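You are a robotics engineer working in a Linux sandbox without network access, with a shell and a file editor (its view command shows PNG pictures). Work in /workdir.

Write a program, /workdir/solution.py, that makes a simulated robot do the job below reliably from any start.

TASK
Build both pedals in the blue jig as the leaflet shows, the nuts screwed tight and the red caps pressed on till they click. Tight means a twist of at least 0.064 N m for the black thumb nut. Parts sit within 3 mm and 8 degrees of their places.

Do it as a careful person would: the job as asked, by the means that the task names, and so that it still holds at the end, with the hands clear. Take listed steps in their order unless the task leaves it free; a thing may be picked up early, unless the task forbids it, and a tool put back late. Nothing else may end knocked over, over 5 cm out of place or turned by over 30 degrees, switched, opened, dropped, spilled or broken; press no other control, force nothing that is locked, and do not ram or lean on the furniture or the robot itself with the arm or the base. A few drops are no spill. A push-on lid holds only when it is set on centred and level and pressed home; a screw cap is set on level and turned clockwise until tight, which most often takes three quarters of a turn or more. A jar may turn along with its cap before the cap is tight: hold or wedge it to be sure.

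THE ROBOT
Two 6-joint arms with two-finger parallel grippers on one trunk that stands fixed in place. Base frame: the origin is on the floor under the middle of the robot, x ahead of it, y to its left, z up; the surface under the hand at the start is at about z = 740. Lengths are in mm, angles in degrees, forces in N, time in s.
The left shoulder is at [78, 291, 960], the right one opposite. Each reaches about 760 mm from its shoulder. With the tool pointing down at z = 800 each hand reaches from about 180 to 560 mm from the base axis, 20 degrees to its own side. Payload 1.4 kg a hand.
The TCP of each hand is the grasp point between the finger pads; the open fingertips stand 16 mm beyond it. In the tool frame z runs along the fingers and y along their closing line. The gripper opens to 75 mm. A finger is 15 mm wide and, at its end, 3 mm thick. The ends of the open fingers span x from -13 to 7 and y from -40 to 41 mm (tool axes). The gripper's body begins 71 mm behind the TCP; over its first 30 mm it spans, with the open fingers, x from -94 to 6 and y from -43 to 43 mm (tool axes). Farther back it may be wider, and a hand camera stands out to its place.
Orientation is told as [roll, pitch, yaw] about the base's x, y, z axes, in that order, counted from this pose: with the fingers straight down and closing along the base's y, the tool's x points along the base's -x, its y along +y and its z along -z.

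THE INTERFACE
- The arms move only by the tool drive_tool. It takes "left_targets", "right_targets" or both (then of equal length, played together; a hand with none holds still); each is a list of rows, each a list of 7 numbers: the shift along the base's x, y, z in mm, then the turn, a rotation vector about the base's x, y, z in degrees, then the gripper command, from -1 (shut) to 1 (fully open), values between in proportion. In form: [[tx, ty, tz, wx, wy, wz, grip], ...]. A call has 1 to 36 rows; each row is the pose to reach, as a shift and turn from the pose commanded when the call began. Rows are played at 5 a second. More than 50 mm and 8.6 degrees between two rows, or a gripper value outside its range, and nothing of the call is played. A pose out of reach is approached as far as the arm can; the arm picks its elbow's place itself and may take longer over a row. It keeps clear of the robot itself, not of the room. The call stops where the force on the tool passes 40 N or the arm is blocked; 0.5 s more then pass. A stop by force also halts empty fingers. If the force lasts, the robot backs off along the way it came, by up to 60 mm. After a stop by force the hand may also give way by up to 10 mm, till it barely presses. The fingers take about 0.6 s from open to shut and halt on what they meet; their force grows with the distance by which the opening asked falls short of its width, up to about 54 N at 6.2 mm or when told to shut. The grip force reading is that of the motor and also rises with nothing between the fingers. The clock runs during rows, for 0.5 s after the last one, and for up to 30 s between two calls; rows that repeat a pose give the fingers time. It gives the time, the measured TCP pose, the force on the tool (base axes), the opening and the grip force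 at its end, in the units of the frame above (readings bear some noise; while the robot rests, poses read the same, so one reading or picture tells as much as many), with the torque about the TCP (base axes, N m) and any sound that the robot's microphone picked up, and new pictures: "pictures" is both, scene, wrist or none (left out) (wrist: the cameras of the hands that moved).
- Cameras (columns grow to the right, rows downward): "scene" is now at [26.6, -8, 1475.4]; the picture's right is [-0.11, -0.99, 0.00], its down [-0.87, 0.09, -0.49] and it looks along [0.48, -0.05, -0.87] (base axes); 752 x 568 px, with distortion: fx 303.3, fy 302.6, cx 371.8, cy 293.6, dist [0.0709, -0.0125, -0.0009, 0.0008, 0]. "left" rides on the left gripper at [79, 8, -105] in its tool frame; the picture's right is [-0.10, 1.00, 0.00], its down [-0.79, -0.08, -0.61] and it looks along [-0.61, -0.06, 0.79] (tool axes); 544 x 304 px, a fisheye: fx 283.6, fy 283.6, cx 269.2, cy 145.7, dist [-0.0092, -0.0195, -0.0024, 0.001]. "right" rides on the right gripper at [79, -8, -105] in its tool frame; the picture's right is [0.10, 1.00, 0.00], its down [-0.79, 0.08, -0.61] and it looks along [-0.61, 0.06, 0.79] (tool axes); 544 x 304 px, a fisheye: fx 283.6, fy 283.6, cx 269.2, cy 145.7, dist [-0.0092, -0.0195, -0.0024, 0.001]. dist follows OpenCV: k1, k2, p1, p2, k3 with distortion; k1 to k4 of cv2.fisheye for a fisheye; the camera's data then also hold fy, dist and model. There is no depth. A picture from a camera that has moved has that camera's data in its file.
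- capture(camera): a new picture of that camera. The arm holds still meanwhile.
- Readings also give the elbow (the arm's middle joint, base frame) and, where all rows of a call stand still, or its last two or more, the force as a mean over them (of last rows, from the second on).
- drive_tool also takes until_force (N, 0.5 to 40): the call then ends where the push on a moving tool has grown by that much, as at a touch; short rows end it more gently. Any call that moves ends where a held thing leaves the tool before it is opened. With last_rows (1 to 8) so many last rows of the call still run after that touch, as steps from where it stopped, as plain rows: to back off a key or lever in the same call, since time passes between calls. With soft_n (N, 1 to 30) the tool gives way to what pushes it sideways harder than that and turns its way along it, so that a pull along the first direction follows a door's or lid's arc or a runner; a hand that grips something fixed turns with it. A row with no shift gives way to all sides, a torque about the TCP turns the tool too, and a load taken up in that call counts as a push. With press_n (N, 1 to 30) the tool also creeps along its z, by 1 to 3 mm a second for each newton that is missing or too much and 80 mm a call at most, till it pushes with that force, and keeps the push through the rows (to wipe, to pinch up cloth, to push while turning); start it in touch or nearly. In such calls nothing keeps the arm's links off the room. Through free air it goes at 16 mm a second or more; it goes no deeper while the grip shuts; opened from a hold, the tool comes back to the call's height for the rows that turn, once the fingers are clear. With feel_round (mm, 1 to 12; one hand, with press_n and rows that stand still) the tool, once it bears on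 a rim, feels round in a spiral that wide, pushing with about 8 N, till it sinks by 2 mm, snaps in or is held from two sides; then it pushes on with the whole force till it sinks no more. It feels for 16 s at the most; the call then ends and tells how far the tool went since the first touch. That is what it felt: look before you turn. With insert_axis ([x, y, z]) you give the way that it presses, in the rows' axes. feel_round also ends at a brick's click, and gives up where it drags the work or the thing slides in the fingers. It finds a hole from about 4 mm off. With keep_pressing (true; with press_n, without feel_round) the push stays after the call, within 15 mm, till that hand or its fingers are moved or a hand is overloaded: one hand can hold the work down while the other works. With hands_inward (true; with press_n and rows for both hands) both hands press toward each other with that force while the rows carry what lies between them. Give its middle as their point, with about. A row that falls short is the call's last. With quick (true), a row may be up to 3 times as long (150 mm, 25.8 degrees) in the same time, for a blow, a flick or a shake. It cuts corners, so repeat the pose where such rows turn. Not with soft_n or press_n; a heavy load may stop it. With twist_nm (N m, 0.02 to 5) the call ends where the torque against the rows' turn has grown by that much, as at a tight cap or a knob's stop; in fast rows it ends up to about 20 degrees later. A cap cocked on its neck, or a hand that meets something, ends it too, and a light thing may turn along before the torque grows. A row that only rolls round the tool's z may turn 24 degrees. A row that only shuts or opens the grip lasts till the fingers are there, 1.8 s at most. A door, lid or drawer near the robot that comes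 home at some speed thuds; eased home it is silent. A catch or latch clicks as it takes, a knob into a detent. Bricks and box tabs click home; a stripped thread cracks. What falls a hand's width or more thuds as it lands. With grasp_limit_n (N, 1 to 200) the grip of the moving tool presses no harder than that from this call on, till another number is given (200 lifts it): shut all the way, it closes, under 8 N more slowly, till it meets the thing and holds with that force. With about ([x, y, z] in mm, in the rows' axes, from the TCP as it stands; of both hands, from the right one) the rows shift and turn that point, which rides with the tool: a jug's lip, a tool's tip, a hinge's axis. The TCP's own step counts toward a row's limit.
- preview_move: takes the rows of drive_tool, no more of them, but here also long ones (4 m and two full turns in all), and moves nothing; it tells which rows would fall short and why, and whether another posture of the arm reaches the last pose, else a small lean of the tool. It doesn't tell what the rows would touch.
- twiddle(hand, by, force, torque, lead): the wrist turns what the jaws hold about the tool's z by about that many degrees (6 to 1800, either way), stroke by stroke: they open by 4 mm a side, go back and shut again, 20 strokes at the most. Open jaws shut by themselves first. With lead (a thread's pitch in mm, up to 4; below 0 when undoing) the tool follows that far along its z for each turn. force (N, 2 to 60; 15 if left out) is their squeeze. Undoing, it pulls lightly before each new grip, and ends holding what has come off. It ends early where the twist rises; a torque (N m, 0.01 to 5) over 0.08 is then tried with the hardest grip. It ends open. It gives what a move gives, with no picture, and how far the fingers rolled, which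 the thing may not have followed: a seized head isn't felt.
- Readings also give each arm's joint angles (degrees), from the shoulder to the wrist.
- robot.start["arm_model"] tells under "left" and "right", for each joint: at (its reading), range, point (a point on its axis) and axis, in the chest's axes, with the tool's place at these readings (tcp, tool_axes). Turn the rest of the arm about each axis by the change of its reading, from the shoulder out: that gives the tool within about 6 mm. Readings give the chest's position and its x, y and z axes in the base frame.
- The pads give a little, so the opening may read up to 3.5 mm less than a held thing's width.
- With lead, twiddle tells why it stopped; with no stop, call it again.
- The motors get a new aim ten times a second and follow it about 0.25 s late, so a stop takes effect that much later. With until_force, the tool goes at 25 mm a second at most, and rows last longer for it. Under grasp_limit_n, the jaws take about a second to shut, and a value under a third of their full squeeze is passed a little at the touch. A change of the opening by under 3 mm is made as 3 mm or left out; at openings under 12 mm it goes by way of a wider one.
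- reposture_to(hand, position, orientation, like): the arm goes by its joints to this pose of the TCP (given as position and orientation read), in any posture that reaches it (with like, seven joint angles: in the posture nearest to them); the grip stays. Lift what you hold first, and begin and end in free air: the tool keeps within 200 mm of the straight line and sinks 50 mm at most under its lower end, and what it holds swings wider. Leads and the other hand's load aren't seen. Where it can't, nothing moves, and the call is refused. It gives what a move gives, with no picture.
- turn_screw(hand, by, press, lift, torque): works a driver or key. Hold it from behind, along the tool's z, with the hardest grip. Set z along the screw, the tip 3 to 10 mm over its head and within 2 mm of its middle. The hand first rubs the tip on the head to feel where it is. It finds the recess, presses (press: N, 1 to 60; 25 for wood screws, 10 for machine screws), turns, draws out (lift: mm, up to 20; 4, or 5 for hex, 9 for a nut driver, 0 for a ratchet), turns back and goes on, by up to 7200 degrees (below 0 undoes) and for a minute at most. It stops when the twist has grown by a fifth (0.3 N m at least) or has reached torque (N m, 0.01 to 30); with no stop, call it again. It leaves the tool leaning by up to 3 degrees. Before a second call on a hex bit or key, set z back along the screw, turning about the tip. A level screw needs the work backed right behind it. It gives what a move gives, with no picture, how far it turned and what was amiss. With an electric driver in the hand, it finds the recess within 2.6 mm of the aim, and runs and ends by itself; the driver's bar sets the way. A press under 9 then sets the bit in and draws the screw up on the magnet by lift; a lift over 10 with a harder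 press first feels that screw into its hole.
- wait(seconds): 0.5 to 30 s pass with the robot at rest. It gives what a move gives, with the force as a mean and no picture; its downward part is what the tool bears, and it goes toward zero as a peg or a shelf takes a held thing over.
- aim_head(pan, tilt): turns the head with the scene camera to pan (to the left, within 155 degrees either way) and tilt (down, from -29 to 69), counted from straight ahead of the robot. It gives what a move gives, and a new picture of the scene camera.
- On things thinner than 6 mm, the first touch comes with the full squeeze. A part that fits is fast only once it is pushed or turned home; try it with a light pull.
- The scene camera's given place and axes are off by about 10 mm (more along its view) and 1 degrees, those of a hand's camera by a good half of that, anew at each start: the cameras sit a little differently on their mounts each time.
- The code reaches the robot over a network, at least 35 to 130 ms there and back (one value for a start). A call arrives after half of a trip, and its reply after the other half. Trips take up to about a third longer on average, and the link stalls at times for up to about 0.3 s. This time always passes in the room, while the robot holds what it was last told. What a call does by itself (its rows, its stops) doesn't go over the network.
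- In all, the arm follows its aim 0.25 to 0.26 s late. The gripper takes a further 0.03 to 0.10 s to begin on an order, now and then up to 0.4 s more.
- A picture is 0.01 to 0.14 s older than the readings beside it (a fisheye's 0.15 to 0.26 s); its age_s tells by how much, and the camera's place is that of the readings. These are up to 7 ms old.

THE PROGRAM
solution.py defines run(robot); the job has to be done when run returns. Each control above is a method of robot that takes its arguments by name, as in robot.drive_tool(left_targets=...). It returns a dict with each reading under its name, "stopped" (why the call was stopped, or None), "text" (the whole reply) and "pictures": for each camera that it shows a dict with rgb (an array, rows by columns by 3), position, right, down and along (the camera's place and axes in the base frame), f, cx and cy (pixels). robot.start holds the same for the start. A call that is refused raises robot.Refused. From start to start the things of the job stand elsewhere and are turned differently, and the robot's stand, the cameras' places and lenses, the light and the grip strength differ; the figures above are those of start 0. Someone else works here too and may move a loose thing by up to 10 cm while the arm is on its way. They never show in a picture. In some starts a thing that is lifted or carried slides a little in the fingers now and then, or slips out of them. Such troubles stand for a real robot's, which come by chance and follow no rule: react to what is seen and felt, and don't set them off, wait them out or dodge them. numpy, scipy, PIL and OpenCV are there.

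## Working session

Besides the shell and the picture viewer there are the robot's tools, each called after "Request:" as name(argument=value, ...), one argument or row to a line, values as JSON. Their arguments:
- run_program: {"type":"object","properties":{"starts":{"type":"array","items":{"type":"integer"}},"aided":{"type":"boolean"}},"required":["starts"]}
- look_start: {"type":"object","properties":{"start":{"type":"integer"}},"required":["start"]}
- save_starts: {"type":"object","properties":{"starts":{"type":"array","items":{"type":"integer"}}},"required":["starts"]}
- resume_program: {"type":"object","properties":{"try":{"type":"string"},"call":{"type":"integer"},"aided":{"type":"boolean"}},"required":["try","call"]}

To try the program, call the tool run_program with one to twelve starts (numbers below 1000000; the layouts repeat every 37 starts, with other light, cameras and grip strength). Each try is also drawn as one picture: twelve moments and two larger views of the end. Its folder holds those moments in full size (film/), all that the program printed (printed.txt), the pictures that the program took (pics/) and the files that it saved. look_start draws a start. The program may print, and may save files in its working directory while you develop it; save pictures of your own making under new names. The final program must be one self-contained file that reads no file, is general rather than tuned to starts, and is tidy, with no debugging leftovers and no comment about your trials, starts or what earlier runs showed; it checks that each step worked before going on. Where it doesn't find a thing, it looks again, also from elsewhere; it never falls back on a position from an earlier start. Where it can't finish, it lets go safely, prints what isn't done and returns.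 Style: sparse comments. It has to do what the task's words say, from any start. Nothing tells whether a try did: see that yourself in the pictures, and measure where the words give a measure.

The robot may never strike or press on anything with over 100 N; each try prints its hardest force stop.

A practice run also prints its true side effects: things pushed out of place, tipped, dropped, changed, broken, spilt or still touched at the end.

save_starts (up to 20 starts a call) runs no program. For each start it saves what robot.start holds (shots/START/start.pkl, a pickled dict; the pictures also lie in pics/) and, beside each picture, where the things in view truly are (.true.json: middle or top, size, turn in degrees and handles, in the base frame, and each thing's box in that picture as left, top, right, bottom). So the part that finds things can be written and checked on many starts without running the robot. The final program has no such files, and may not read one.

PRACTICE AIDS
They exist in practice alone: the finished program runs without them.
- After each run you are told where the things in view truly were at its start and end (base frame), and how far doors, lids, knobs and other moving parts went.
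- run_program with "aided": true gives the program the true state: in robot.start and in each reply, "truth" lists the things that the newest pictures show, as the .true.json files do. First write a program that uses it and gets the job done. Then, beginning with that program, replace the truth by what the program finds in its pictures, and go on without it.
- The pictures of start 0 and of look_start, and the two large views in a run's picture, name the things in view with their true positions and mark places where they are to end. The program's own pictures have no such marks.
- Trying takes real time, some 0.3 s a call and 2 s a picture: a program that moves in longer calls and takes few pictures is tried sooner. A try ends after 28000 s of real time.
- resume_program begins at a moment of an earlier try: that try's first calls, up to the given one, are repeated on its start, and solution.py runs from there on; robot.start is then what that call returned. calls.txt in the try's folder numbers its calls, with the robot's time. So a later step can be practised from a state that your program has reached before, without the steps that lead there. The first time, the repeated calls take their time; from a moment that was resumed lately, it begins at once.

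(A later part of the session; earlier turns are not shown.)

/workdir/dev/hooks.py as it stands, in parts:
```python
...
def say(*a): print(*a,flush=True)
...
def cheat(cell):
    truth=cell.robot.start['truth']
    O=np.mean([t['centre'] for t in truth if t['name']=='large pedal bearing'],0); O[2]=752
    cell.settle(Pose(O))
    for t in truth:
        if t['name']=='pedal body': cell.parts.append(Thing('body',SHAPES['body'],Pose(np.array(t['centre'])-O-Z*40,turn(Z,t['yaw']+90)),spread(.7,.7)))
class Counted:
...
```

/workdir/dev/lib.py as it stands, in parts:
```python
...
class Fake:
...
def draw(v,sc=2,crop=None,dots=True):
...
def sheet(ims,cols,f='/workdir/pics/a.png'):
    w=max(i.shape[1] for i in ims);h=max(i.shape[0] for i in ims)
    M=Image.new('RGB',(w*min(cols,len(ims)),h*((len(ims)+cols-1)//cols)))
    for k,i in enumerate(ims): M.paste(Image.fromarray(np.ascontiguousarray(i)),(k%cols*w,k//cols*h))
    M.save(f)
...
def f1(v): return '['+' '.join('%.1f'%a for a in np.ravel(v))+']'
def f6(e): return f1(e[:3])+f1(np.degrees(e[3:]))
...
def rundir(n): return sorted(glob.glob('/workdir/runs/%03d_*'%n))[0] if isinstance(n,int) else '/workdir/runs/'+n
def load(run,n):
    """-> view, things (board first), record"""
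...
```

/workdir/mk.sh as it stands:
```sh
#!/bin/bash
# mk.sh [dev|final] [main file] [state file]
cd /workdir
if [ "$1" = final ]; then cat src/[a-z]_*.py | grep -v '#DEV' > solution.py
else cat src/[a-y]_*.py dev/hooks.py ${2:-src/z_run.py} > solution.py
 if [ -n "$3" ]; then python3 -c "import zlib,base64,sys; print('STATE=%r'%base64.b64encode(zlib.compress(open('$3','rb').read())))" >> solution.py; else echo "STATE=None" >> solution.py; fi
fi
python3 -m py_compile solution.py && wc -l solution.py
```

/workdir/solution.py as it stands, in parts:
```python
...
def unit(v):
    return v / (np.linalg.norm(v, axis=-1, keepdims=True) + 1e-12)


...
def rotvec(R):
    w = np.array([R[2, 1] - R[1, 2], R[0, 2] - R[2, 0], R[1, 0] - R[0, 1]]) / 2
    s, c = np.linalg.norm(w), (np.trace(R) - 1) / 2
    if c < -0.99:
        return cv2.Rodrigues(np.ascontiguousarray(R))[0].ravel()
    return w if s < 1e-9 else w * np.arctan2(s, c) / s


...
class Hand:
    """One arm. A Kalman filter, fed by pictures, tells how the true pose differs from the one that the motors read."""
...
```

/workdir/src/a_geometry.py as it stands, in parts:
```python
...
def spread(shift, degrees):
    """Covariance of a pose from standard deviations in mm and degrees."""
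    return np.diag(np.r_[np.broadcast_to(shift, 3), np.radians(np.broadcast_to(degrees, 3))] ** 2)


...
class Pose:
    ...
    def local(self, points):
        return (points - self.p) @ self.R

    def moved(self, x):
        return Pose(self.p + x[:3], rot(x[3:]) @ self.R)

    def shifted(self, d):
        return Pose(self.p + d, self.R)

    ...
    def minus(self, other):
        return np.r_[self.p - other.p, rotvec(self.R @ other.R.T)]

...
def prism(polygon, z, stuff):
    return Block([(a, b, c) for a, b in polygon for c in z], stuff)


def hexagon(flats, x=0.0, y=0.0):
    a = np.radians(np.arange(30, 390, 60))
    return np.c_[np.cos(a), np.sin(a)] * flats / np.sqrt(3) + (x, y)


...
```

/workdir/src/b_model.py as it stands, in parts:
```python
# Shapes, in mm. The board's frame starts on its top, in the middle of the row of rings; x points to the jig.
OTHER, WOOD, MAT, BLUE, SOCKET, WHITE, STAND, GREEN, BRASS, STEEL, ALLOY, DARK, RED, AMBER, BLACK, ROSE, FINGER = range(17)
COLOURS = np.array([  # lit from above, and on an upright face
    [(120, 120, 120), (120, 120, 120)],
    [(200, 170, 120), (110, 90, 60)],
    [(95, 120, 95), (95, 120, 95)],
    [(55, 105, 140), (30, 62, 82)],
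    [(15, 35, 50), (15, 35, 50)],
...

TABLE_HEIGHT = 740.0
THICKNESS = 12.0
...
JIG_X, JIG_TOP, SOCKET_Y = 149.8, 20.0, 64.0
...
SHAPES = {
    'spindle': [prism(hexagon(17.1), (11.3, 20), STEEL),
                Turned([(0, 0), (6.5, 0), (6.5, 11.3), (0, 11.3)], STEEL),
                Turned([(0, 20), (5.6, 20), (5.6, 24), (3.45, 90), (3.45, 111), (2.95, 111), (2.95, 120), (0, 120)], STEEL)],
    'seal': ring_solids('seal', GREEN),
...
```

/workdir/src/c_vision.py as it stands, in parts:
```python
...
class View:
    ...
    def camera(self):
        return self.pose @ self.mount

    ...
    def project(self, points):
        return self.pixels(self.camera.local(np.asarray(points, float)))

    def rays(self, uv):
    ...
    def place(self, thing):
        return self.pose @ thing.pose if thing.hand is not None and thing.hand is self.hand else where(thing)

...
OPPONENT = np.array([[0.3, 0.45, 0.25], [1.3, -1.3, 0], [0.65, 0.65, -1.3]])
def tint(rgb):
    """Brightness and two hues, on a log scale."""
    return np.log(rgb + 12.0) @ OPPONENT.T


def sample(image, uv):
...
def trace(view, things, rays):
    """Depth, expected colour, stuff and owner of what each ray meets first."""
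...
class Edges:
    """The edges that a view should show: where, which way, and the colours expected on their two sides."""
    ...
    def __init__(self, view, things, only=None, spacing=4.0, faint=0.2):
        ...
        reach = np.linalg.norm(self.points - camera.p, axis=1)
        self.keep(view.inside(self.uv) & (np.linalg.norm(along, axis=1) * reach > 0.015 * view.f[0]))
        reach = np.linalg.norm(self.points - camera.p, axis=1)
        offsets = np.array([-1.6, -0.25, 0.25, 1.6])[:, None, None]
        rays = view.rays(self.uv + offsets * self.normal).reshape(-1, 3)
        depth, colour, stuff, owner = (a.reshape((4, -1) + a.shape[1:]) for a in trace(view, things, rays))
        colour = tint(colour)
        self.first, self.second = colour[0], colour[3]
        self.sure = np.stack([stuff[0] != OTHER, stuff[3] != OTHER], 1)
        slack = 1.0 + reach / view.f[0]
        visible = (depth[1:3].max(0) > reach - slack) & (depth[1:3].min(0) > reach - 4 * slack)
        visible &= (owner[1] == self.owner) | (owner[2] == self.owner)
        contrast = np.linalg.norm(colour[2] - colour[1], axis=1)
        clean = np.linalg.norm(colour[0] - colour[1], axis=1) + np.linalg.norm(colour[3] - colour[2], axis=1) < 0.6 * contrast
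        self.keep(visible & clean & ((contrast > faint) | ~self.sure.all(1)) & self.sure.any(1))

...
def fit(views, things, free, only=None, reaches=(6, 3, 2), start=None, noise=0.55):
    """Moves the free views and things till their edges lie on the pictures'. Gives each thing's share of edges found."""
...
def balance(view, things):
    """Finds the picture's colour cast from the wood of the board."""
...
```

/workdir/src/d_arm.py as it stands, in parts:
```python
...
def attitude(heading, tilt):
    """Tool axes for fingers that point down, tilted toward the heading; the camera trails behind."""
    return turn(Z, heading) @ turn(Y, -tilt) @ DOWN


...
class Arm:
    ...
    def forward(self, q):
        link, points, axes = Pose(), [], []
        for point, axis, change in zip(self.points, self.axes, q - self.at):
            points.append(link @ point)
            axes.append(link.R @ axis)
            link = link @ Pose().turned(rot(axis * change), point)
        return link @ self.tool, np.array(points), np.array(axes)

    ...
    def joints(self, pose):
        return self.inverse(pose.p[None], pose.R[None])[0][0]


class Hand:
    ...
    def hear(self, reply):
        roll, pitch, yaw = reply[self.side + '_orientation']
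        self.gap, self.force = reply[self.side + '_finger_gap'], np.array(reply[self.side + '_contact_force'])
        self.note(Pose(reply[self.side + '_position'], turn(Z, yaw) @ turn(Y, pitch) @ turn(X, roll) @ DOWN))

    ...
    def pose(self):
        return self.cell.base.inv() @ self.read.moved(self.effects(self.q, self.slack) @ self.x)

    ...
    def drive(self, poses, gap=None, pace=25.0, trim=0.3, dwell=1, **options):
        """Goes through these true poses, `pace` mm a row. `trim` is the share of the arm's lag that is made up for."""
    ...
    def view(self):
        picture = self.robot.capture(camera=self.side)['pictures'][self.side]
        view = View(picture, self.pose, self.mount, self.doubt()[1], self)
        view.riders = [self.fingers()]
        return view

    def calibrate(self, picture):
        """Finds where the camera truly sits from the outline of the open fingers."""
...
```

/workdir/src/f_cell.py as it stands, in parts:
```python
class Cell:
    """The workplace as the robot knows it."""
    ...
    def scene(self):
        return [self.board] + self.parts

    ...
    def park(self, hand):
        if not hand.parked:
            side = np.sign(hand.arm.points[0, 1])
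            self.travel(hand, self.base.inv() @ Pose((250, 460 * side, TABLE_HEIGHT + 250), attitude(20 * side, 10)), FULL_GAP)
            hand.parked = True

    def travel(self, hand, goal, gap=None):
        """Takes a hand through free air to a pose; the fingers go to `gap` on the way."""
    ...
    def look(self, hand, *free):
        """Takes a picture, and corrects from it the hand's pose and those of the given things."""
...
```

View /workdir/pics/a.png

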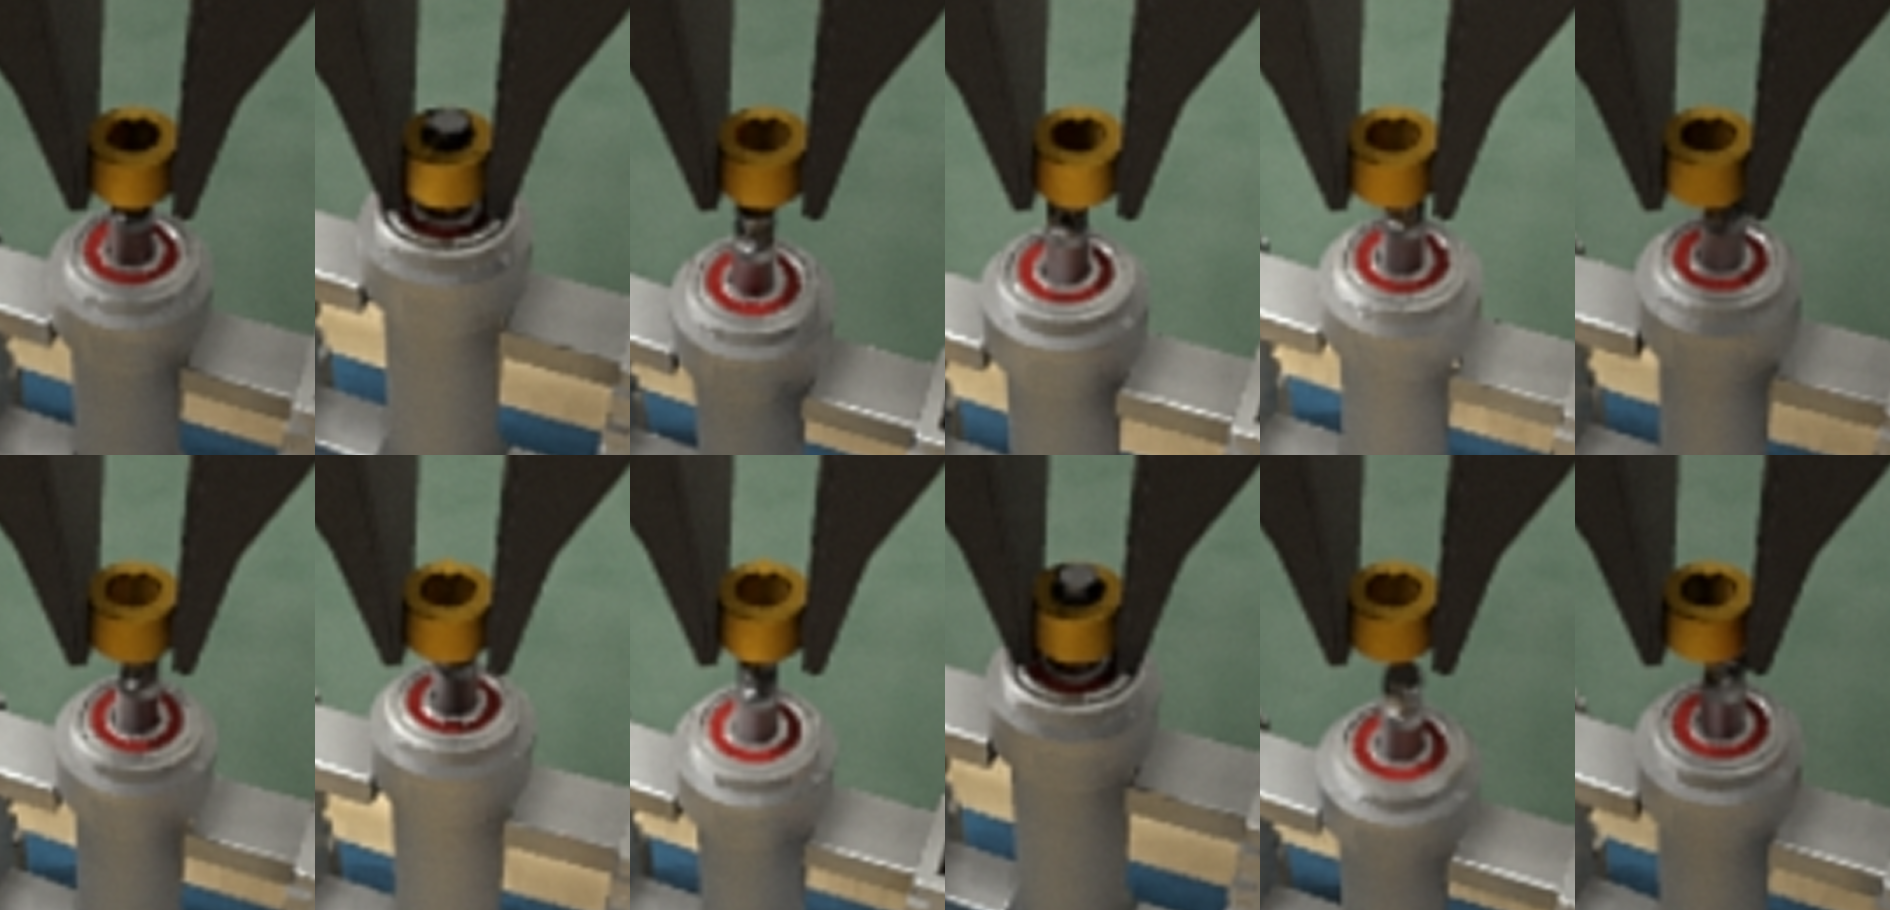

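```bash
cd /workdir; cat dev/x2.py > dev/x3.py; cat >> dev/x3.py <<'E'
def raw(hand,poses,dwell=1):
    steps=[p.minus(hand.sent) for p in poses+[poses[-1]]*dwell]
    r=hand.robot.drive_tool(**{hand.side+'_targets':[[*map(float,np.r_[s[:3],np.degrees(s[3:])]),-.6] for s in steps]})
    hand.hear(r); hand.sent=poses[-1]; return r
DATA=[]
def see(c,hand,tag):
    v=hand.view(); v.pose=hand.pose; v.cov=spread(1.5,.4); sc=c.scene(); balance(v,sc); f=fit([v],sc,[v],reaches=(5,3,2,2))
    t=c.base@v.pose
    DATA.append((tag,f,hand.arm.joints(hand.sent),hand.q,(hand.sent.p,hand.sent.R),(hand.read.p,hand.read.R),(t.p,t.R),hand.force,c.robot.n))
    pickle.dump(DATA,open('data.pkl','wb'))
def run(robot):
    c=Cell(Counted(robot)); cheat(c)
    for h in c.hands: h.calibrate(robot.start['pictures'][h.side])
    L,R=c.hands; c.park(R)
    g=Pose((JIG_X,64,75),attitude(-20,18))
    c.travel(L,g,15); c.look(L); L.drive([g]); c.look(L)
    a=L.arm; fk=lambda q:a.forward(q)[0]; q0=a.joints(L.sent); p0=fk(q0)
    e=np.eye(6); rad=np.radians
    raw(L,[fk(q0-e[0]*rad(1.5))]); raw(L,[fk(q0-e[0]*rad(.4))]); see(c,L,'stair')
    for k in list(range(-3,5))+list(range(3,-5,-1)):
        raw(L,[fk(q0+e[0]*rad(.1*k))]); see(c,L,'stair')
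    rng=np.random.default_rng(0)
    down=np.sign(a.joints(p0.shifted(-Z*5))-q0); say(down,np.degrees(a.joints(p0.shifted(-Z*5))-q0))
    for k in range(5):
        raw(L,[p0.moved(np.r_[rng.normal(0,5,2),15,rad(rng.normal(0,1.5,3))])])
        pre=a.joints(p0.shifted(Z*10))+rad([-1,0,0,0,-1.5,-1.5])
        raw(L,[fk(pre),fk(pre),fk((pre+q0)/2),fk((pre+3*q0)/4),p0]); see(c,L,'uni')
        raw(L,[p0.shifted(-Z*3),p0.shifted(-Z*6)]); see(c,L,'unidown')
    for k in range(5):
        raw(L,[p0.moved(np.r_[rng.normal(0,5,2),15,rad(rng.normal(0,1.5,3))])])
        amp=rad([1,.3,.5,1.5,1.5,1.5])
        raw(L,[p0]+[fk(q0+amp*(1-n/16)*(1 if n//2%2 else -1)) for n in range(16)]+[p0]); see(c,L,'dith')
        raw(L,[p0.shifted(-Z*3),p0.shifted(-Z*6)]); see(c,L,'dithdown')
E
./mk.sh dev dev/x3.py
```

```text
1275 solution.py
```

Request:
run_program(
  starts=[0,32],
  aided=true,
)

```text
start 0: the program ran to its end; ended at 87 s after 90 calls; force stops 0; side effects: none; picture: runs/012_start0/film.png
truly, at the start (base frame, mm): pedal spindle middle [435.0, 255.0, 814.0], turned -90.0 degrees; green shaft seal middle [332.0, 130.0, 764.0], turned -90.0 degrees; large pedal bearing middle [332.0, 20.0, 765.0], turned -90.0 degrees; pedal body middle [512.0, 190.0, 796.0], turned -90.0 degrees; small pedal bearing middle [332.0, 185.0, 765.0], turned -90.0 degrees; brass bush middle [332.0, 75.0, 766.0], turned -90.0 degrees; amber reflector middle [420.0, 140.0, 782.0], turned -90.0 degrees; amber reflector middle [420.0, 195.0, 782.0], turned -90.0 degrees; pedal spindle middle [435.0, -305.0, 814.0], turned -90.0 degrees; green shaft seal middle [332.0, -180.0, 764.0], turned -90.0 degrees; large pedal bearing middle [332.0, -70.0, 765.0], turned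 -90.0 degrees; pedal body middle [380.0, -207.0, 792.0], turned -99.0 degrees; small pedal bearing middle [332.0, -235.0, 765.0], turned -90.0 degrees; brass bush middle [332.0, -125.0, 766.0], turned -90.0 degrees; amber reflector middle [420.0, -190.0, 782.0], turned -90.0 degrees; amber reflector middle [420.0, -245.0, 782.0], turned -90.0 degrees
truly, at the end (base frame, mm): pedal spindle middle [435.0, 255.0, 814.0], turned -90.0 degrees; green shaft seal middle [332.0, 130.0, 764.0], turned -90.0 degrees; large pedal bearing middle [332.0, 20.0, 765.0], turned -90.0 degrees; pedal body middle [512.0, 190.0, 796.0], turned -90.0 degrees; small pedal bearing middle [332.0, 185.0, 765.0], turned -90.0 degrees; brass bush middle [332.0, 75.0, 766.0], turned -90.0 degrees; amber reflector middle [420.0, 140.0, 782.0], turned -90.0 degrees; amber reflector middle [420.0, 195.0, 782.0], turned -90.0 degrees; pedal spindle middle [435.0, -305.0, 814.0], turned -90.0 degrees; green shaft seal middle [332.0, -180.0, 764.0], turned -90.0 degrees; large pedal bearing middle [332.0, -70.0, 765.0], turned -90.0 degrees; pedal body middle [380.0, -207.0, 792.0], turned -99.0 degrees; small pedal bearing middle [332.0, -235.0, 765.0], turned -90.0 degrees; brass bush middle [332.0, -125.0, 766.0], turned -90.0 degrees; amber reflector middle [420.0, -190.0, 782.0], turned -90.0 degrees; amber reflector middle [420.0, -245.0, 782.0], turned -90.0 degrees
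  #0 l 796 0.65 e[-1.0 5.2 -3.7][-1.3 1.9 2.7]
  #1 l 797 0.67 e[-0.2 -0.5 -0.1][0.0 0.0 -0.0]
[-1.  1.  1. -1. -1. -1.] [-0.00458019  0.3291012   0.57537288 -0.90487441 -0.00146756 -0.00435709]

start 32: the program crashed; ended at 8 s after 2 calls; force stops 0; side effects: none; picture: runs/012_start32/film.png
truly, at the start (base frame, mm): pedal spindle middle [535.0, 155.0, 814.0], turned -90.0 degrees; green shaft seal middle [432.0, 30.0, 764.0], turned -90.0 degrees; large pedal bearing middle [432.0, -80.0, 765.0], turned -90.0 degrees; pedal body middle [648.0, 148.0, 792.0], turned 59.0 degrees; small pedal bearing middle [432.0, 85.0, 765.0], turned -90.0 degrees; brass bush middle [432.0, -25.0, 766.0], turned -90.0 degrees; amber reflector middle [520.0, 40.0, 782.0], turned -90.0 degrees; amber reflector middle [520.0, 95.0, 782.0], turned -90.0 degrees; pedal spindle middle [535.0, -405.0, 814.0], turned -90.0 degrees; green shaft seal middle [432.0, -280.0, 764.0], turned -90.0 degrees; large pedal bearing middle [432.0, -170.0, 765.0], turned -90.0 degrees; pedal body middle [599.0, -379.0, 792.0], turned 1.0 degrees; small pedal bearing middle [432.0, -335.0, 765.0], turned -90.0 degrees; brass bush middle [432.0, -225.0, 766.0], turned -90.0 degrees; amber reflector middle [520.0, -290.0, 782.0], turned -90.0 degrees; amber reflector middle [520.0, -345.0, 782.0], turned -90.0 degrees
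truly, at the end (base frame, mm): pedal spindle middle [535.0, 155.0, 814.0], turned -90.0 degrees; green shaft seal middle [432.0, 30.0, 764.0], turned -90.0 degrees; large pedal bearing middle [432.0, -80.0, 765.0], turned -90.0 degrees; pedal body middle [648.0, 148.0, 792.0], turned 59.0 degrees; small pedal bearing middle [432.0, 85.0, 765.0], turned -90.0 degrees; brass bush middle [432.0, -25.0, 766.0], turned -90.0 degrees; amber reflector middle [520.0, 40.0, 782.0], turned -90.0 degrees; amber reflector middle [520.0, 95.0, 782.0], turned -90.0 degrees; pedal spindle middle [535.0, -405.0, 814.0], turned -90.0 degrees; green shaft seal middle [432.0, -280.0, 764.0], turned -90.0 degrees; large pedal bearing middle [432.0, -170.0, 765.0], turned -90.0 degrees; pedal body middle [599.0, -379.0, 792.0], turned 1.0 degrees; small pedal bearing middle [432.0, -335.0, 765.0], turned -90.0 degrees; brass bush middle [432.0, -225.0, 766.0], turned -90.0 degrees; amber reflector middle [520.0, -290.0, 782.0], turned -90.0 degrees; amber reflector middle [520.0, -345.0, 782.0], turned -90.0 degrees
Traceback (most recent call last):
  File "solution.py", line 1257, in run
    c.travel(L,g,15); c.look(L); L.drive([g]); c.look(L)
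    ~~~~~~~~^^^^^^^^
  File "solution.py", line 1114, in travel
    raise Trouble('the %s hand did not get through: %s' % (hand.side, reply['stopped']))
<run_path>.Trouble: the left hand did not get through: None
```

```bash
cd /workdir; ls -la --time-style=full-iso runs/012_start*/{replies.pkl,solution.py,printed.txt} | cut -c30-; cat > t1.py <<'E'
exec(open('dev/lib.py').read())
D=pickle.load(open(rundir('012_start0')+'/data.pkl','rb'))
a=Hand(Cell(Fake(0)),'left').arm
ref=np.mean([d[4][0] for d in D if d[0]=='uni'],0); rad=unit((ref-a.points[0])*[1,1,0]); M=np.array([rad,np.cross(Z,rad),Z])
t0=np.mean([d[6][0] for d in D if d[0]=='uni'],0); R0=[d[6][1] for d in D if d[0]=='uni'][0]
for tag,f,qs,q,s,r,t,F,n in D:
    print('%8s %.2f'%(tag,f),'cmd',f1(M@(s[0]-ref)),'read',f1(M@(r[0]-ref)),'true',M@(t[0]-t0),M@np.degrees(rotvec(t[1]@R0.T)),'lagq',np.degrees(q-qs),f1(M@F))
E
OMP_NUM_THREADS=1 python3 t1.py
```

```text
95 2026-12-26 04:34:04.693014385 +0000 runs/012_start0/printed.txt
27 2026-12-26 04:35:13.231034593 +0000 runs/012_start0/replies.pkl
05 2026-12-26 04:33:13.520819345 +0000 runs/012_start0/solution.py
62 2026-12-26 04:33:19.227030426 +0000 runs/012_start32/printed.txt
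34 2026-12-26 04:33:19.224509125 +0000 runs/012_start32/replies.pkl
05 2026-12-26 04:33:14.103900360 +0000 runs/012_start32/solution.py
   stair 0.66 cmd [-0.0 3.5 0.0] read [0.9 3.8 -1.2] true [ 0.6   3.38 -1.84] [-0.07  0.13  0.64] lagq [-0.07  0.49 -0.64  0.33 -0.07  0.13] [2.1 -0.2 -0.7]
   stair 0.66 cmd [-0.0 2.6 0.0] read [-0.7 2.7 -2.1] true [-0.84  2.54 -2.72] [-0.07  0.34  0.57] lagq [-0.02  0.37 -0.25  0.28  0.01  0.19] [3.2 0.6 -0.3]
   stair 0.66 cmd [-0.0 1.7 0.0] read [-0.4 1.5 -1.1] true [-1.24  1.86 -2.36] [0.   0.14 0.24] lagq [ 0.03  0.06  0.13 -0.11 -0.02 -0.06] [-7.2 0.7 -0.6]
   stair 0.67 cmd [-0.0 0.9 0.0] read [-0.2 1.3 -0.6] true [-0.31  1.68 -1.21] [ 0.01 -0.    0.22] lagq [-0.05 -0.03  0.18 -0.17  0.   -0.05] [2.1 -0.2 -0.1]
   stair 0.66 cmd [0.0 0.0 0.0] read [-0.9 0.3 -1.1] true [-1.01  0.51 -1.78] [-0.    0.11  0.12] lagq [-0.03 -0.08  0.39 -0.22 -0.01 -0.03] [3.3 0.6 -1.0]
   stair 0.66 cmd [-0.0 -0.9 0.0] read [-0.8 -0.3 -1.0] true [-0.91 -0.15 -1.58] [-0.02  0.1   0.09] lagq [-0.07 -0.06  0.32 -0.17  0.01  0.03] [-0.3 0.8 -0.7]
   stair 0.66 cmd [-0.0 -1.7 0.0] read [-0.7 -0.3 -0.9] true [-0.84 -0.19 -1.52] [-0.02  0.1   0.08] lagq [-0.17 -0.03  0.24 -0.13  0.01  0.03] [0.6 -0.2 -0.5]
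   stair 0.68 cmd [-0.0 -2.6 0.0] read [-0.9 -1.7 -0.4] true [-0.99 -1.26 -1.07] [-0.01  0.1  -0.24] lagq [-0.11 -0.12  0.29 -0.11 -0.07 -0.2 ] [3.0 0.6 -1.5]
   stair 0.67 cmd [-0.0 -3.5 0.0] read [-1.4 -2.5 -0.8] true [-1.53 -2.18 -1.56] [-0.01  0.19 -0.34] lagq [-0.12 -0.13  0.39 -0.1  -0.09 -0.2 ] [3.4 0.0 0.4]
   stair 0.66 cmd [-0.0 -2.6 0.0] read [-0.5 -1.8 -0.4] true [-0.73 -2.21 -0.86] [ 0.    0.01 -0.35] lagq [-0.09 -0.04  0.14 -0.03 -0.06 -0.18] [-2.6 0.4 -0.2]
   stair 0.67 cmd [-0.0 -1.7 0.0] read [-0.4 -1.5 -0.2] true [-0.62 -2.22 -0.79] [-0.01  0.01 -0.35] lagq [-0.03 -0.01  0.05  0.03 -0.07 -0.22] [-2.7 0.4 -0.8]
   stair 0.67 cmd [-0.0 -0.9 0.0] read [-1.1 -0.6 -0.8] true [-1.15 -2.21 -1.3 ] [-0.    0.09 -0.35] lagq [-0.03 -0.15  0.44 -0.22 -0.07 -0.22] [3.4 -0.3 -0.6]
   stair 0.66 cmd [0.0 0.0 0.0] read [-0.3 -0.2 -0.2] true [-0.28 -2.18 -0.51] [-0.01 -0.06 -0.34] lagq [ 0.02 -0.09  0.21 -0.15 -0.04 -0.18] [-4.0 0.1 0.8]
   stair 0.67 cmd [-0.0 0.9 0.0] read [-0.8 0.3 -0.8] true [-0.75 -2.08 -1.31] [-0.08  0.   -0.03] lagq [ 0.03 -0.09  0.32 -0.16 -0.06  0.13] [1.8 -0.2 0.2]
   stair 0.67 cmd [-0.0 1.7 0.0] read [-0.3 1.1 -0.7] true [-0.48 -1.11 -1.08] [-0.09 -0.05  0.07] lagq [ 0.05 -0.06  0.26 -0.22 -0.04  0.13] [-2.2 -0.8 -0.3]
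   stair 0.66 cmd [-0.0 2.6 0.0] read [-0.3 2.2 -0.5] true [-0.41 -0.12 -0.95] [-0.08 -0.07  0.18] lagq [ 0.02 -0.06  0.22 -0.18 -0.04  0.11] [0.7 -0.7 0.4]
   stair 0.68 cmd [-0.0 3.5 0.0] read [-0.9 2.7 -0.8] true [-0.94  0.41 -1.44] [-0.07  0.02  0.24] lagq [ 0.06 -0.1   0.35 -0.18 -0.08  0.06] [2.9 0.7 0.9]
     uni 0.67 cmd [0.0 0.0 0.0] read [0.1 -0.2 0.7] true [ 0.1  -0.38  0.41] [0. 0. 0.] lagq [ 0.02  0.05 -0.28  0.31 -0.03 -0.08] [0.2 -0.3 1.9]
 unidown 0.67 cmd [0.0 0.0 -6.0] read [-0.2 0.0 -5.5] true [-0.05 -0.4  -4.88] [-0.    0.02  0.  ] lagq [-0.    0.   -0.15  0.23 -0.   -0.  ] [-0.6 -0.2 1.7]
     uni 0.67 cmd [0.0 0.0 0.0] read [0.7 -0.6 0.5] true [ 0.51 -0.41  0.19] [ 0.    0.03 -0.29] lagq [ 0.06  0.21 -0.52  0.36 -0.11 -0.32] [-3.2 0.1 0.6]
 unidown 0.66 cmd [0.0 0.0 -6.0] read [0.3 -0.0 -5.2] true [ 0.06 -0.43 -5.33] [-0.01  0.16 -0.3 ] lagq [ 0.02  0.21 -0.6   0.56 -0.04 -0.36] [0.1 -0.3 1.4]
     uni 0.67 cmd [0.0 0.0 0.0] read [-0.9 0.3 -0.1] true [-1.12  0.46 -0.17] [-0.22 -0.05 -0.32] lagq [-0.11 -0.2   0.37 -0.15 -0.33 -0.39] [0.4 0.1 0.3]
 unidown 0.66 cmd [0.0 0.0 -6.0] read [-0.6 0.3 -5.4] true [-0.63  0.41 -5.6 ] [-0.22 -0.16 -0.33] lagq [-0.1  -0.26  0.32 -0.15 -0.31 -0.39] [-0.1 -0.6 1.1]
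     uni 0.67 cmd [0.0 0.0 0.0] read [0.6 0.1 0.0] true [ 0.6   0.22 -0.29] [-0.03  0.12 -0.35] lagq [-0.03  0.33 -0.62  0.45 -0.15 -0.4 ] [-4.3 0.3 -0.6]
 unidown 0.66 cmd [0.0 0.0 -6.0] read [-0.2 0.5 -6.2] true [-0.23  0.19 -6.35] [-0.04  0.24 -0.36] lagq [-0.04  0.23 -0.43  0.45 -0.07 -0.41] [0.8 0.1 0.8]
     uni 0.67 cmd [0.0 0.0 0.0] read [0.2 0.0 0.0] true [-0.08  0.11 -0.14] [-0.05 -0.06 -0.18] lagq [-0.    0.02 -0.04 -0.01 -0.05 -0.2 ] [1.6 0.3 1.6]
 unidown 0.66 cmd [0.0 0.0 -6.0] read [0.2 0.0 -5.5] true [ 0.31  0.07 -5.61] [-0.06 -0.13 -0.18] lagq [-0.   -0.02 -0.09  0.08 -0.05 -0.2 ] [0.4 0.9 2.1]
    dith 0.66 cmd [0.0 0.0 0.0] read [-0.2 0.2 -1.4] true [-0.57 -0.17 -1.89] [ 0.3   0.03 -0.01] lagq [ 0.08  0.08  0.18 -0.24  0.27 -0.11] [-1.4 -0.1 -0.9]
dithdown 0.65 cmd [0.0 0.0 -6.0] read [1.0 -0.1 -5.1] true [ 0.7  -0.22 -5.21] [ 0.3  -0.11 -0.01] lagq [ 0.11  0.11 -0.4   0.22  0.3  -0.09] [-0.5 0.6 0.9]
    dith 0.65 cmd [0.0 0.0 0.0] read [0.1 -0.2 0.2] true [-0.09 -1.57 -0.02] [ 0.15 -0.04 -0.09] lagq [ 0.06  0.01 -0.07  0.07  0.13  0.05] [-3.2 0.1 0.2]
dithdown 0.66 cmd [0.0 0.0 -6.0] read [-1.3 0.1 -5.9] true [-1.42 -1.56 -6.23] [ 0.15  0.15 -0.09] lagq [ 0.06 -0.1   0.13  0.2   0.2   0.06] [1.4 -0.2 0.2]
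    dith 0.65 cmd [0.0 0.0 0.0] read [0.4 -0.1 0.2] true [ 0.25 -1.17 -0.27] [ 0.18 -0.    0.06] lagq [ 0.08  0.11 -0.25  0.16  0.24  0.08] [-1.2 -0.0 0.6]
dithdown 0.66 cmd [0.0 0.0 -6.0] read [0.7 0.5 -4.9] true [ 0.55 -1.14 -5.04] [ 0.18 -0.08  0.04] lagq [ 0.02  0.13 -0.51  0.4   0.25  0.11] [-0.2 -1.1 1.1]
    dith 0.67 cmd [0.0 0.0 0.0] read [-0.1 -0.0 -0.1] true [-0.19 -1.98 -0.36] [ 0.1  -0.09 -0.12] lagq [ 0.05 -0.02  0.06 -0.03  0.13  0.04] [-1.8 -0.3 0.6]
dithdown 0.66 cmd [0.0 0.0 -6.0] read [-0.4 0.5 -5.4] true [-0.4  -1.67 -5.63] [ 0.1  -0.09 -0.08] lagq [-0.01 -0.16  0.14  0.02  0.11 -0.02] [-0.3 -0.8 0.3]
    dith 0.65 cmd [0.0 0.0 0.0] read [0.6 -0.1 1.1] true [ 0.59 -1.21  0.78] [ 0.12 -0.1  -0.11] lagq [ 0.04  0.08 -0.41  0.32  0.1  -0.06] [-2.6 0.6 0.0]
dithdown 0.67 cmd [0.0 0.0 -6.0] read [-0.4 -0.1 -4.5] true [-0.42 -1.21 -4.71] [ 0.12  0.06 -0.1 ] lagq [ 0.04 -0.09 -0.2   0.39  0.08 -0.05] [1.2 -0.4 0.3]
```

```bash
cd /workdir; cat > dev/colstat.py <<'E'
exec(open('dev/lib.py').read())
NAMES='OTHER WOOD MAT BLUE SOCKET WHITE STAND GREEN BRASS STEEL ALLOY DARK RED AMBER BLACK ROSE FINGER'.split()
from collections import defaultdict
S=defaultdict(list)
L=[(9,n) for n in range(0,25,2)]+[(10,n) for n in list(range(25,66,2))+list(range(68,78))+list(range(89,106))+list(range(114,122))]+[(11,n) for n in (107,109,111,113,115,117)]
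for run,n in L:
    v,T,r=load(run,n)
    if run==10 and n>66:
        for t in T:
            if t.kind=='body' and t.pose.p[1]>0 and t.hand is None: t.pose=Pose((JIG_X,64,28))
    balance(v,T); E=Edges(v,T+v.riders,faint=0.1)
    for s in(-2,2):
        uv=E.uv+s*E.normal; d,col,st,ow=trace(v,T+v.riders,v.rays(uv))
        obs=tint(sample(v.image,uv))-v.cast
        for k in np.unique(st):
            up=(col[st==k,0]-COLOURS[k,1,0])/(COLOURS[k,0,0]-COLOURS[k,1,0]+1e-9)
            for name,m in (('top',up>.7),('side',up<.3)):
                kinds=np.array([(T+v.riders)[o].kind for o in ow[st==k]])
                for kind in (np.unique(kinds) if k==STEEL else ['']):
                    S[k,name,kind].append(obs[st==k][m&((kinds==kind)|(kind==''))])
inv=np.linalg.inv(OPPONENT)
for k in sorted(S):
    a=np.vstack(S[k])
    if len(a)<15: continue
    m=np.median(a,0); print('%7s %4s %13s %5d'%(NAMES[k[0]],k[1],k[2],len(a)),np.round(np.exp(inv@m)-12),COLOURS[k[0],int(k[1]=='side')],'sd',(np.percentile(a,90,0)-np.percentile(a,10,0))/2.56)
E
OMP_NUM_THREADS=1 python3 dev/colstat.py
```

```text
  OTHER side                3195 [161. 137. 102.] [120. 120. 120.] sd [0.55 0.39 0.29]
   WOOD side                 696 [93. 77. 47.] [110.  90.  60.] sd [0.22 0.03 0.05]
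   WOOD  top               24854 [192. 163. 117.] [200. 170. 120.] sd [0.28 0.03 0.05]
    MAT side                8844 [109. 121.  96.] [ 95. 120.  95.] sd [0.21 0.08 0.06]
   BLUE side                3199 [61. 65. 60.] [30. 62. 82.] sd [0.23 0.16 0.2 ]
   BLUE  top               12042 [ 64.  89. 101.] [ 55. 105. 140.] sd [0.34 0.13 0.14]
 SOCKET side                 319 [12. 25. 33.] [15. 35. 50.] sd [0.4  0.27 0.24]
  WHITE side                5946 [119. 112.  98.] [165. 155. 135.] sd [0.38 0.04 0.06]
  WHITE  top                2249 [210. 202. 178.] [240. 238. 228.] sd [0.36 0.06 0.08]
  STAND side                9418 [54. 36. 18.] [72. 50. 25.] sd [0.36 0.06 0.16]
  STAND  top                6013 [135. 105.  68.] [150. 115.  70.] sd [0.34 0.05 0.08]
  GREEN side                 715 [30. 50. 34.] [28. 90. 40.] sd [0.49 0.35 0.29]
  GREEN  top                 792 [36. 84. 46.] [ 45. 145.  70.] sd [0.52 0.23 0.12]
  BRASS side                1762 [115.  73.  17.] [150. 105.  20.] sd [0.59 0.15 0.4 ]
  BRASS  top                1205 [181. 136.  47.] [205. 160.  45.] sd [0.31 0.06 0.25]
  STEEL side large bearing   638 [107.  92.  66.] [105.  92.  72.] sd [0.43 0.15 0.25]
  STEEL side small bearing   873 [114.  96.  73.] [105.  92.  72.] sd [0.55 0.08 0.16]
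  STEEL side       spindle  5808 [71. 66. 56.] [105.  92.  72.] sd [0.5  0.28 0.28]
  STEEL  top large bearing   546 [124. 117. 103.] [170. 168. 165.] sd [0.38 0.04 0.07]
  STEEL  top small bearing   710 [109.  96.  84.] [170. 168. 165.] sd [0.47 0.13 0.08]
  STEEL  top       spindle  1437 [92. 89. 83.] [170. 168. 165.] sd [0.44 0.1  0.08]
  ALLOY side               18105 [103.  94.  78.] [135. 123. 100.] sd [0.32 0.08 0.15]
  ALLOY  top               11928 [132. 126. 113.] [200. 200. 200.] sd [0.35 0.04 0.07]
   DARK side                 970 [48. 45. 39.] [35. 32. 28.] sd [0.78 0.04 0.05]
  AMBER side                3020 [165.  87.  29.] [205. 115.  30.] sd [0.29 0.13 0.42]
  AMBER  top                 737 [255. 179.  98.] [250. 165.  70.] sd [0.2  0.14 0.23]
  BLACK side                 903 [26. 20. 13.] [28. 26. 24.] sd [0.46 0.09 0.24]
  BLACK  top                 646 [76. 70. 60.] [55. 55. 55.] sd [0.34 0.05 0.09]
   ROSE side                1046 [89. 52. 43.] [215.  65.  70.] sd [0.59 0.44 0.24]
 FINGER side                 463 [34. 30. 24.] [45. 42. 38.] sd [0.47 0.08 0.1 ]
```

```bash
cd /workdir; git add -A src dev mk.sh >/dev/null; git commit -qm wip; python3 - <<'E'
s=open('src/b_model.py').read()
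a=s.index('OTHER, WOOD'); b=s.index('TABLE_HEIGHT')
s=s[:a]+'''(OTHER, WOOD, MAT, BLUE, SOCKET, WHITE, STAND, GREEN, BRASS, STEEL, MIRROR, ALLOY, DARK, RED, AMBER, BLACK, ROSE,
 FINGER) = range(18)
COLOURS = np.array([  # lit from above, and on an upright face
    [(120, 120, 120), (120, 120, 120)],
    [(195, 165, 118), (95, 78, 48)],
    [(102, 120, 95), (102, 120, 95)],
    [(58, 95, 118), (50, 64, 66)],
    [(12, 25, 33), (12, 25, 33)],
    [(225, 218, 195), (135, 126, 110)],
    [(140, 108, 68), (58, 39, 19)],
    [(36, 105, 52), (22, 62, 32)],
    [(190, 145, 45), (125, 82, 17)],
    [(135, 128, 115), (112, 96, 72)],
    [(95, 92, 86), (72, 66, 56)],
    [(150, 145, 132), (108, 98, 80)],
    [(35, 32, 28), (35, 32, 28)],
    [(220, 55, 45), (160, 32, 24)],
    [(255, 175, 90), (180, 95, 28)],
    [(72, 67, 58), (26, 21, 15)],
    [(170, 45, 45), (170, 45, 45)],
    [(45, 42, 38), (38, 34, 29)]], float)

'''+s[b:]
s=s.replace('''prism(hexagon(17.1), (11.3, 20), STEEL)''','''prism(hexagon(17.1), (11.3, 20), MIRROR)''').replace("(0, 11.3)], STEEL)","(0, 11.3)], MIRROR)").replace("(0, 120)], STEEL)","(0, 120)], MIRROR)")
open('src/b_model.py','w').write(s)
s=open('src/c_vision.py').read()
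s=s.replace("self.sure = np.stack([stuff[0] != OTHER, stuff[3] != OTHER], 1)","self.sure = ~np.isin(stuff[[0, 3]].T, (OTHER, MIRROR))")
open('src/c_vision.py','w').write(s)
E
cat > dev/resid.py <<'E'
exec(open('dev/lib.py').read())
from collections import defaultdict
def survey(L,kind,refit=True,prep=None):
    out=[]
    for run,n in L:
        v,T,r=load(run,n)
        if prep: prep(run,n,T)
        free=[t for t in T if t.kind==kind and (t.free or kind=='body')]
        balance(v,T); v.cov=spread(1,.3)
        for t in free:
            if t.cov is None or kind=='body': t.cov=spread(.5,.5)
        fit([v],T,[v]+(free if refit else []),reaches=(3,2,2)); fit([v],T,[],reaches=(2.5,))
        E=v.edges; sc=T+v.riders
        for i in np.flatnonzero([sc[o] in free for o in E.owner]):
            t=sc[E.owner[i]]; P=v.place(t); d=np.linalg.norm(E.points[i]-v.camera.p)
            s=t.solids[E.solid[i]]; c=v.project(P@s.centre)
            out.append((E.solid[i],*E.local[i],v.miss[i]*d/v.f[0]*np.sign((E.uv[i]-c)@E.normal[i]),v.weight[i],d))
    return np.array(out)
E
cat > t1.py <<'E'
exec(open('dev/resid.py').read())
ims=[]
for run,n in ((9,2),(9,4),(9,6),(10,25),(10,99),(10,119),(10,56),(10,74)):
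    v,T,r=load(run,n); balance(v,T); free=[t for t in T if t.free]; p0=[t.pose for t in free]; f=fit([v],T,[v]+free,reaches=(3,2,2))
    print(n,r['found'],f,[(t.kind,t.shown,round(t.found,2),f6(t.pose.minus(p))) for t,p in zip(free,p0)], T[0].found)
    ims+= [draw(v,3,(190,20,370,304),True)]
sheet(ims,4)
E
OMP_NUM_THREADS=1 python3 t1.py
```

```text
2 0.6327007568002949 0.7376743179116814 [('spindle', 75, 0.78, '[-0.1 -0.1 -0.0][-0.0 -0.1 -0.0]')] 0.9285965657274444
4 0.6692591739528299 0.7776159933452428 [('spindle', 82, 0.81, '[-0.4 0.6 -0.1][-1.1 -0.4 0.5]')] 0.8537138565752871
6 0.6640392063577745 0.7876172771803562 [('spindle', 70, 0.84, '[-0.2 0.7 -0.1][-1.3 -0.3 0.6]')] 0.8687773190831809
25 0.7977823983743949 0.8483424680714898 [('seal', 72, 0.8, '[-0.0 -0.0 0.0][-0.1 0.1 0.0]')] 0.9452357259320188
99 0.5552980842377612 0.6541063333562328 [('small bearing', 27, 0.92, '[-0.1 0.0 0.1][0.1 -0.2 -0.0]'), ('spindle', 14, 0.86, '[0.0 0.0 -0.0][0.3 -0.2 -0.0]')] 0.8474816937151002
119 0.4953688786548829 0.5416959144111371 [('bush', 29, 0.83, '[-0.1 0.0 0.1][0.0 -0.6 -0.0]'), ('spindle', 16, 0.44, '[0.0 -0.0 -0.0][-0.0 -0.0 -0.0]')] 0.7672804096404906
56 0.6807788290331958 0.7034444090023971 [('body', 338, 0.54, '[-0.0 -0.1 -0.0][-0.0 0.0 -0.0]')] 0.8335345558309816
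74 0.5339478520009187 0.653171758405923 [('spindle', 10, 0.19, '[-0.0 0.0 -0.0][0.0 -0.0 -0.0]'), ('body', 307, 0.54, '[-0.0 0.0 0.2][0.0 0.1 0.0]')] 0.8240138402823903bash: git: command not found
bash: git: command not found
```

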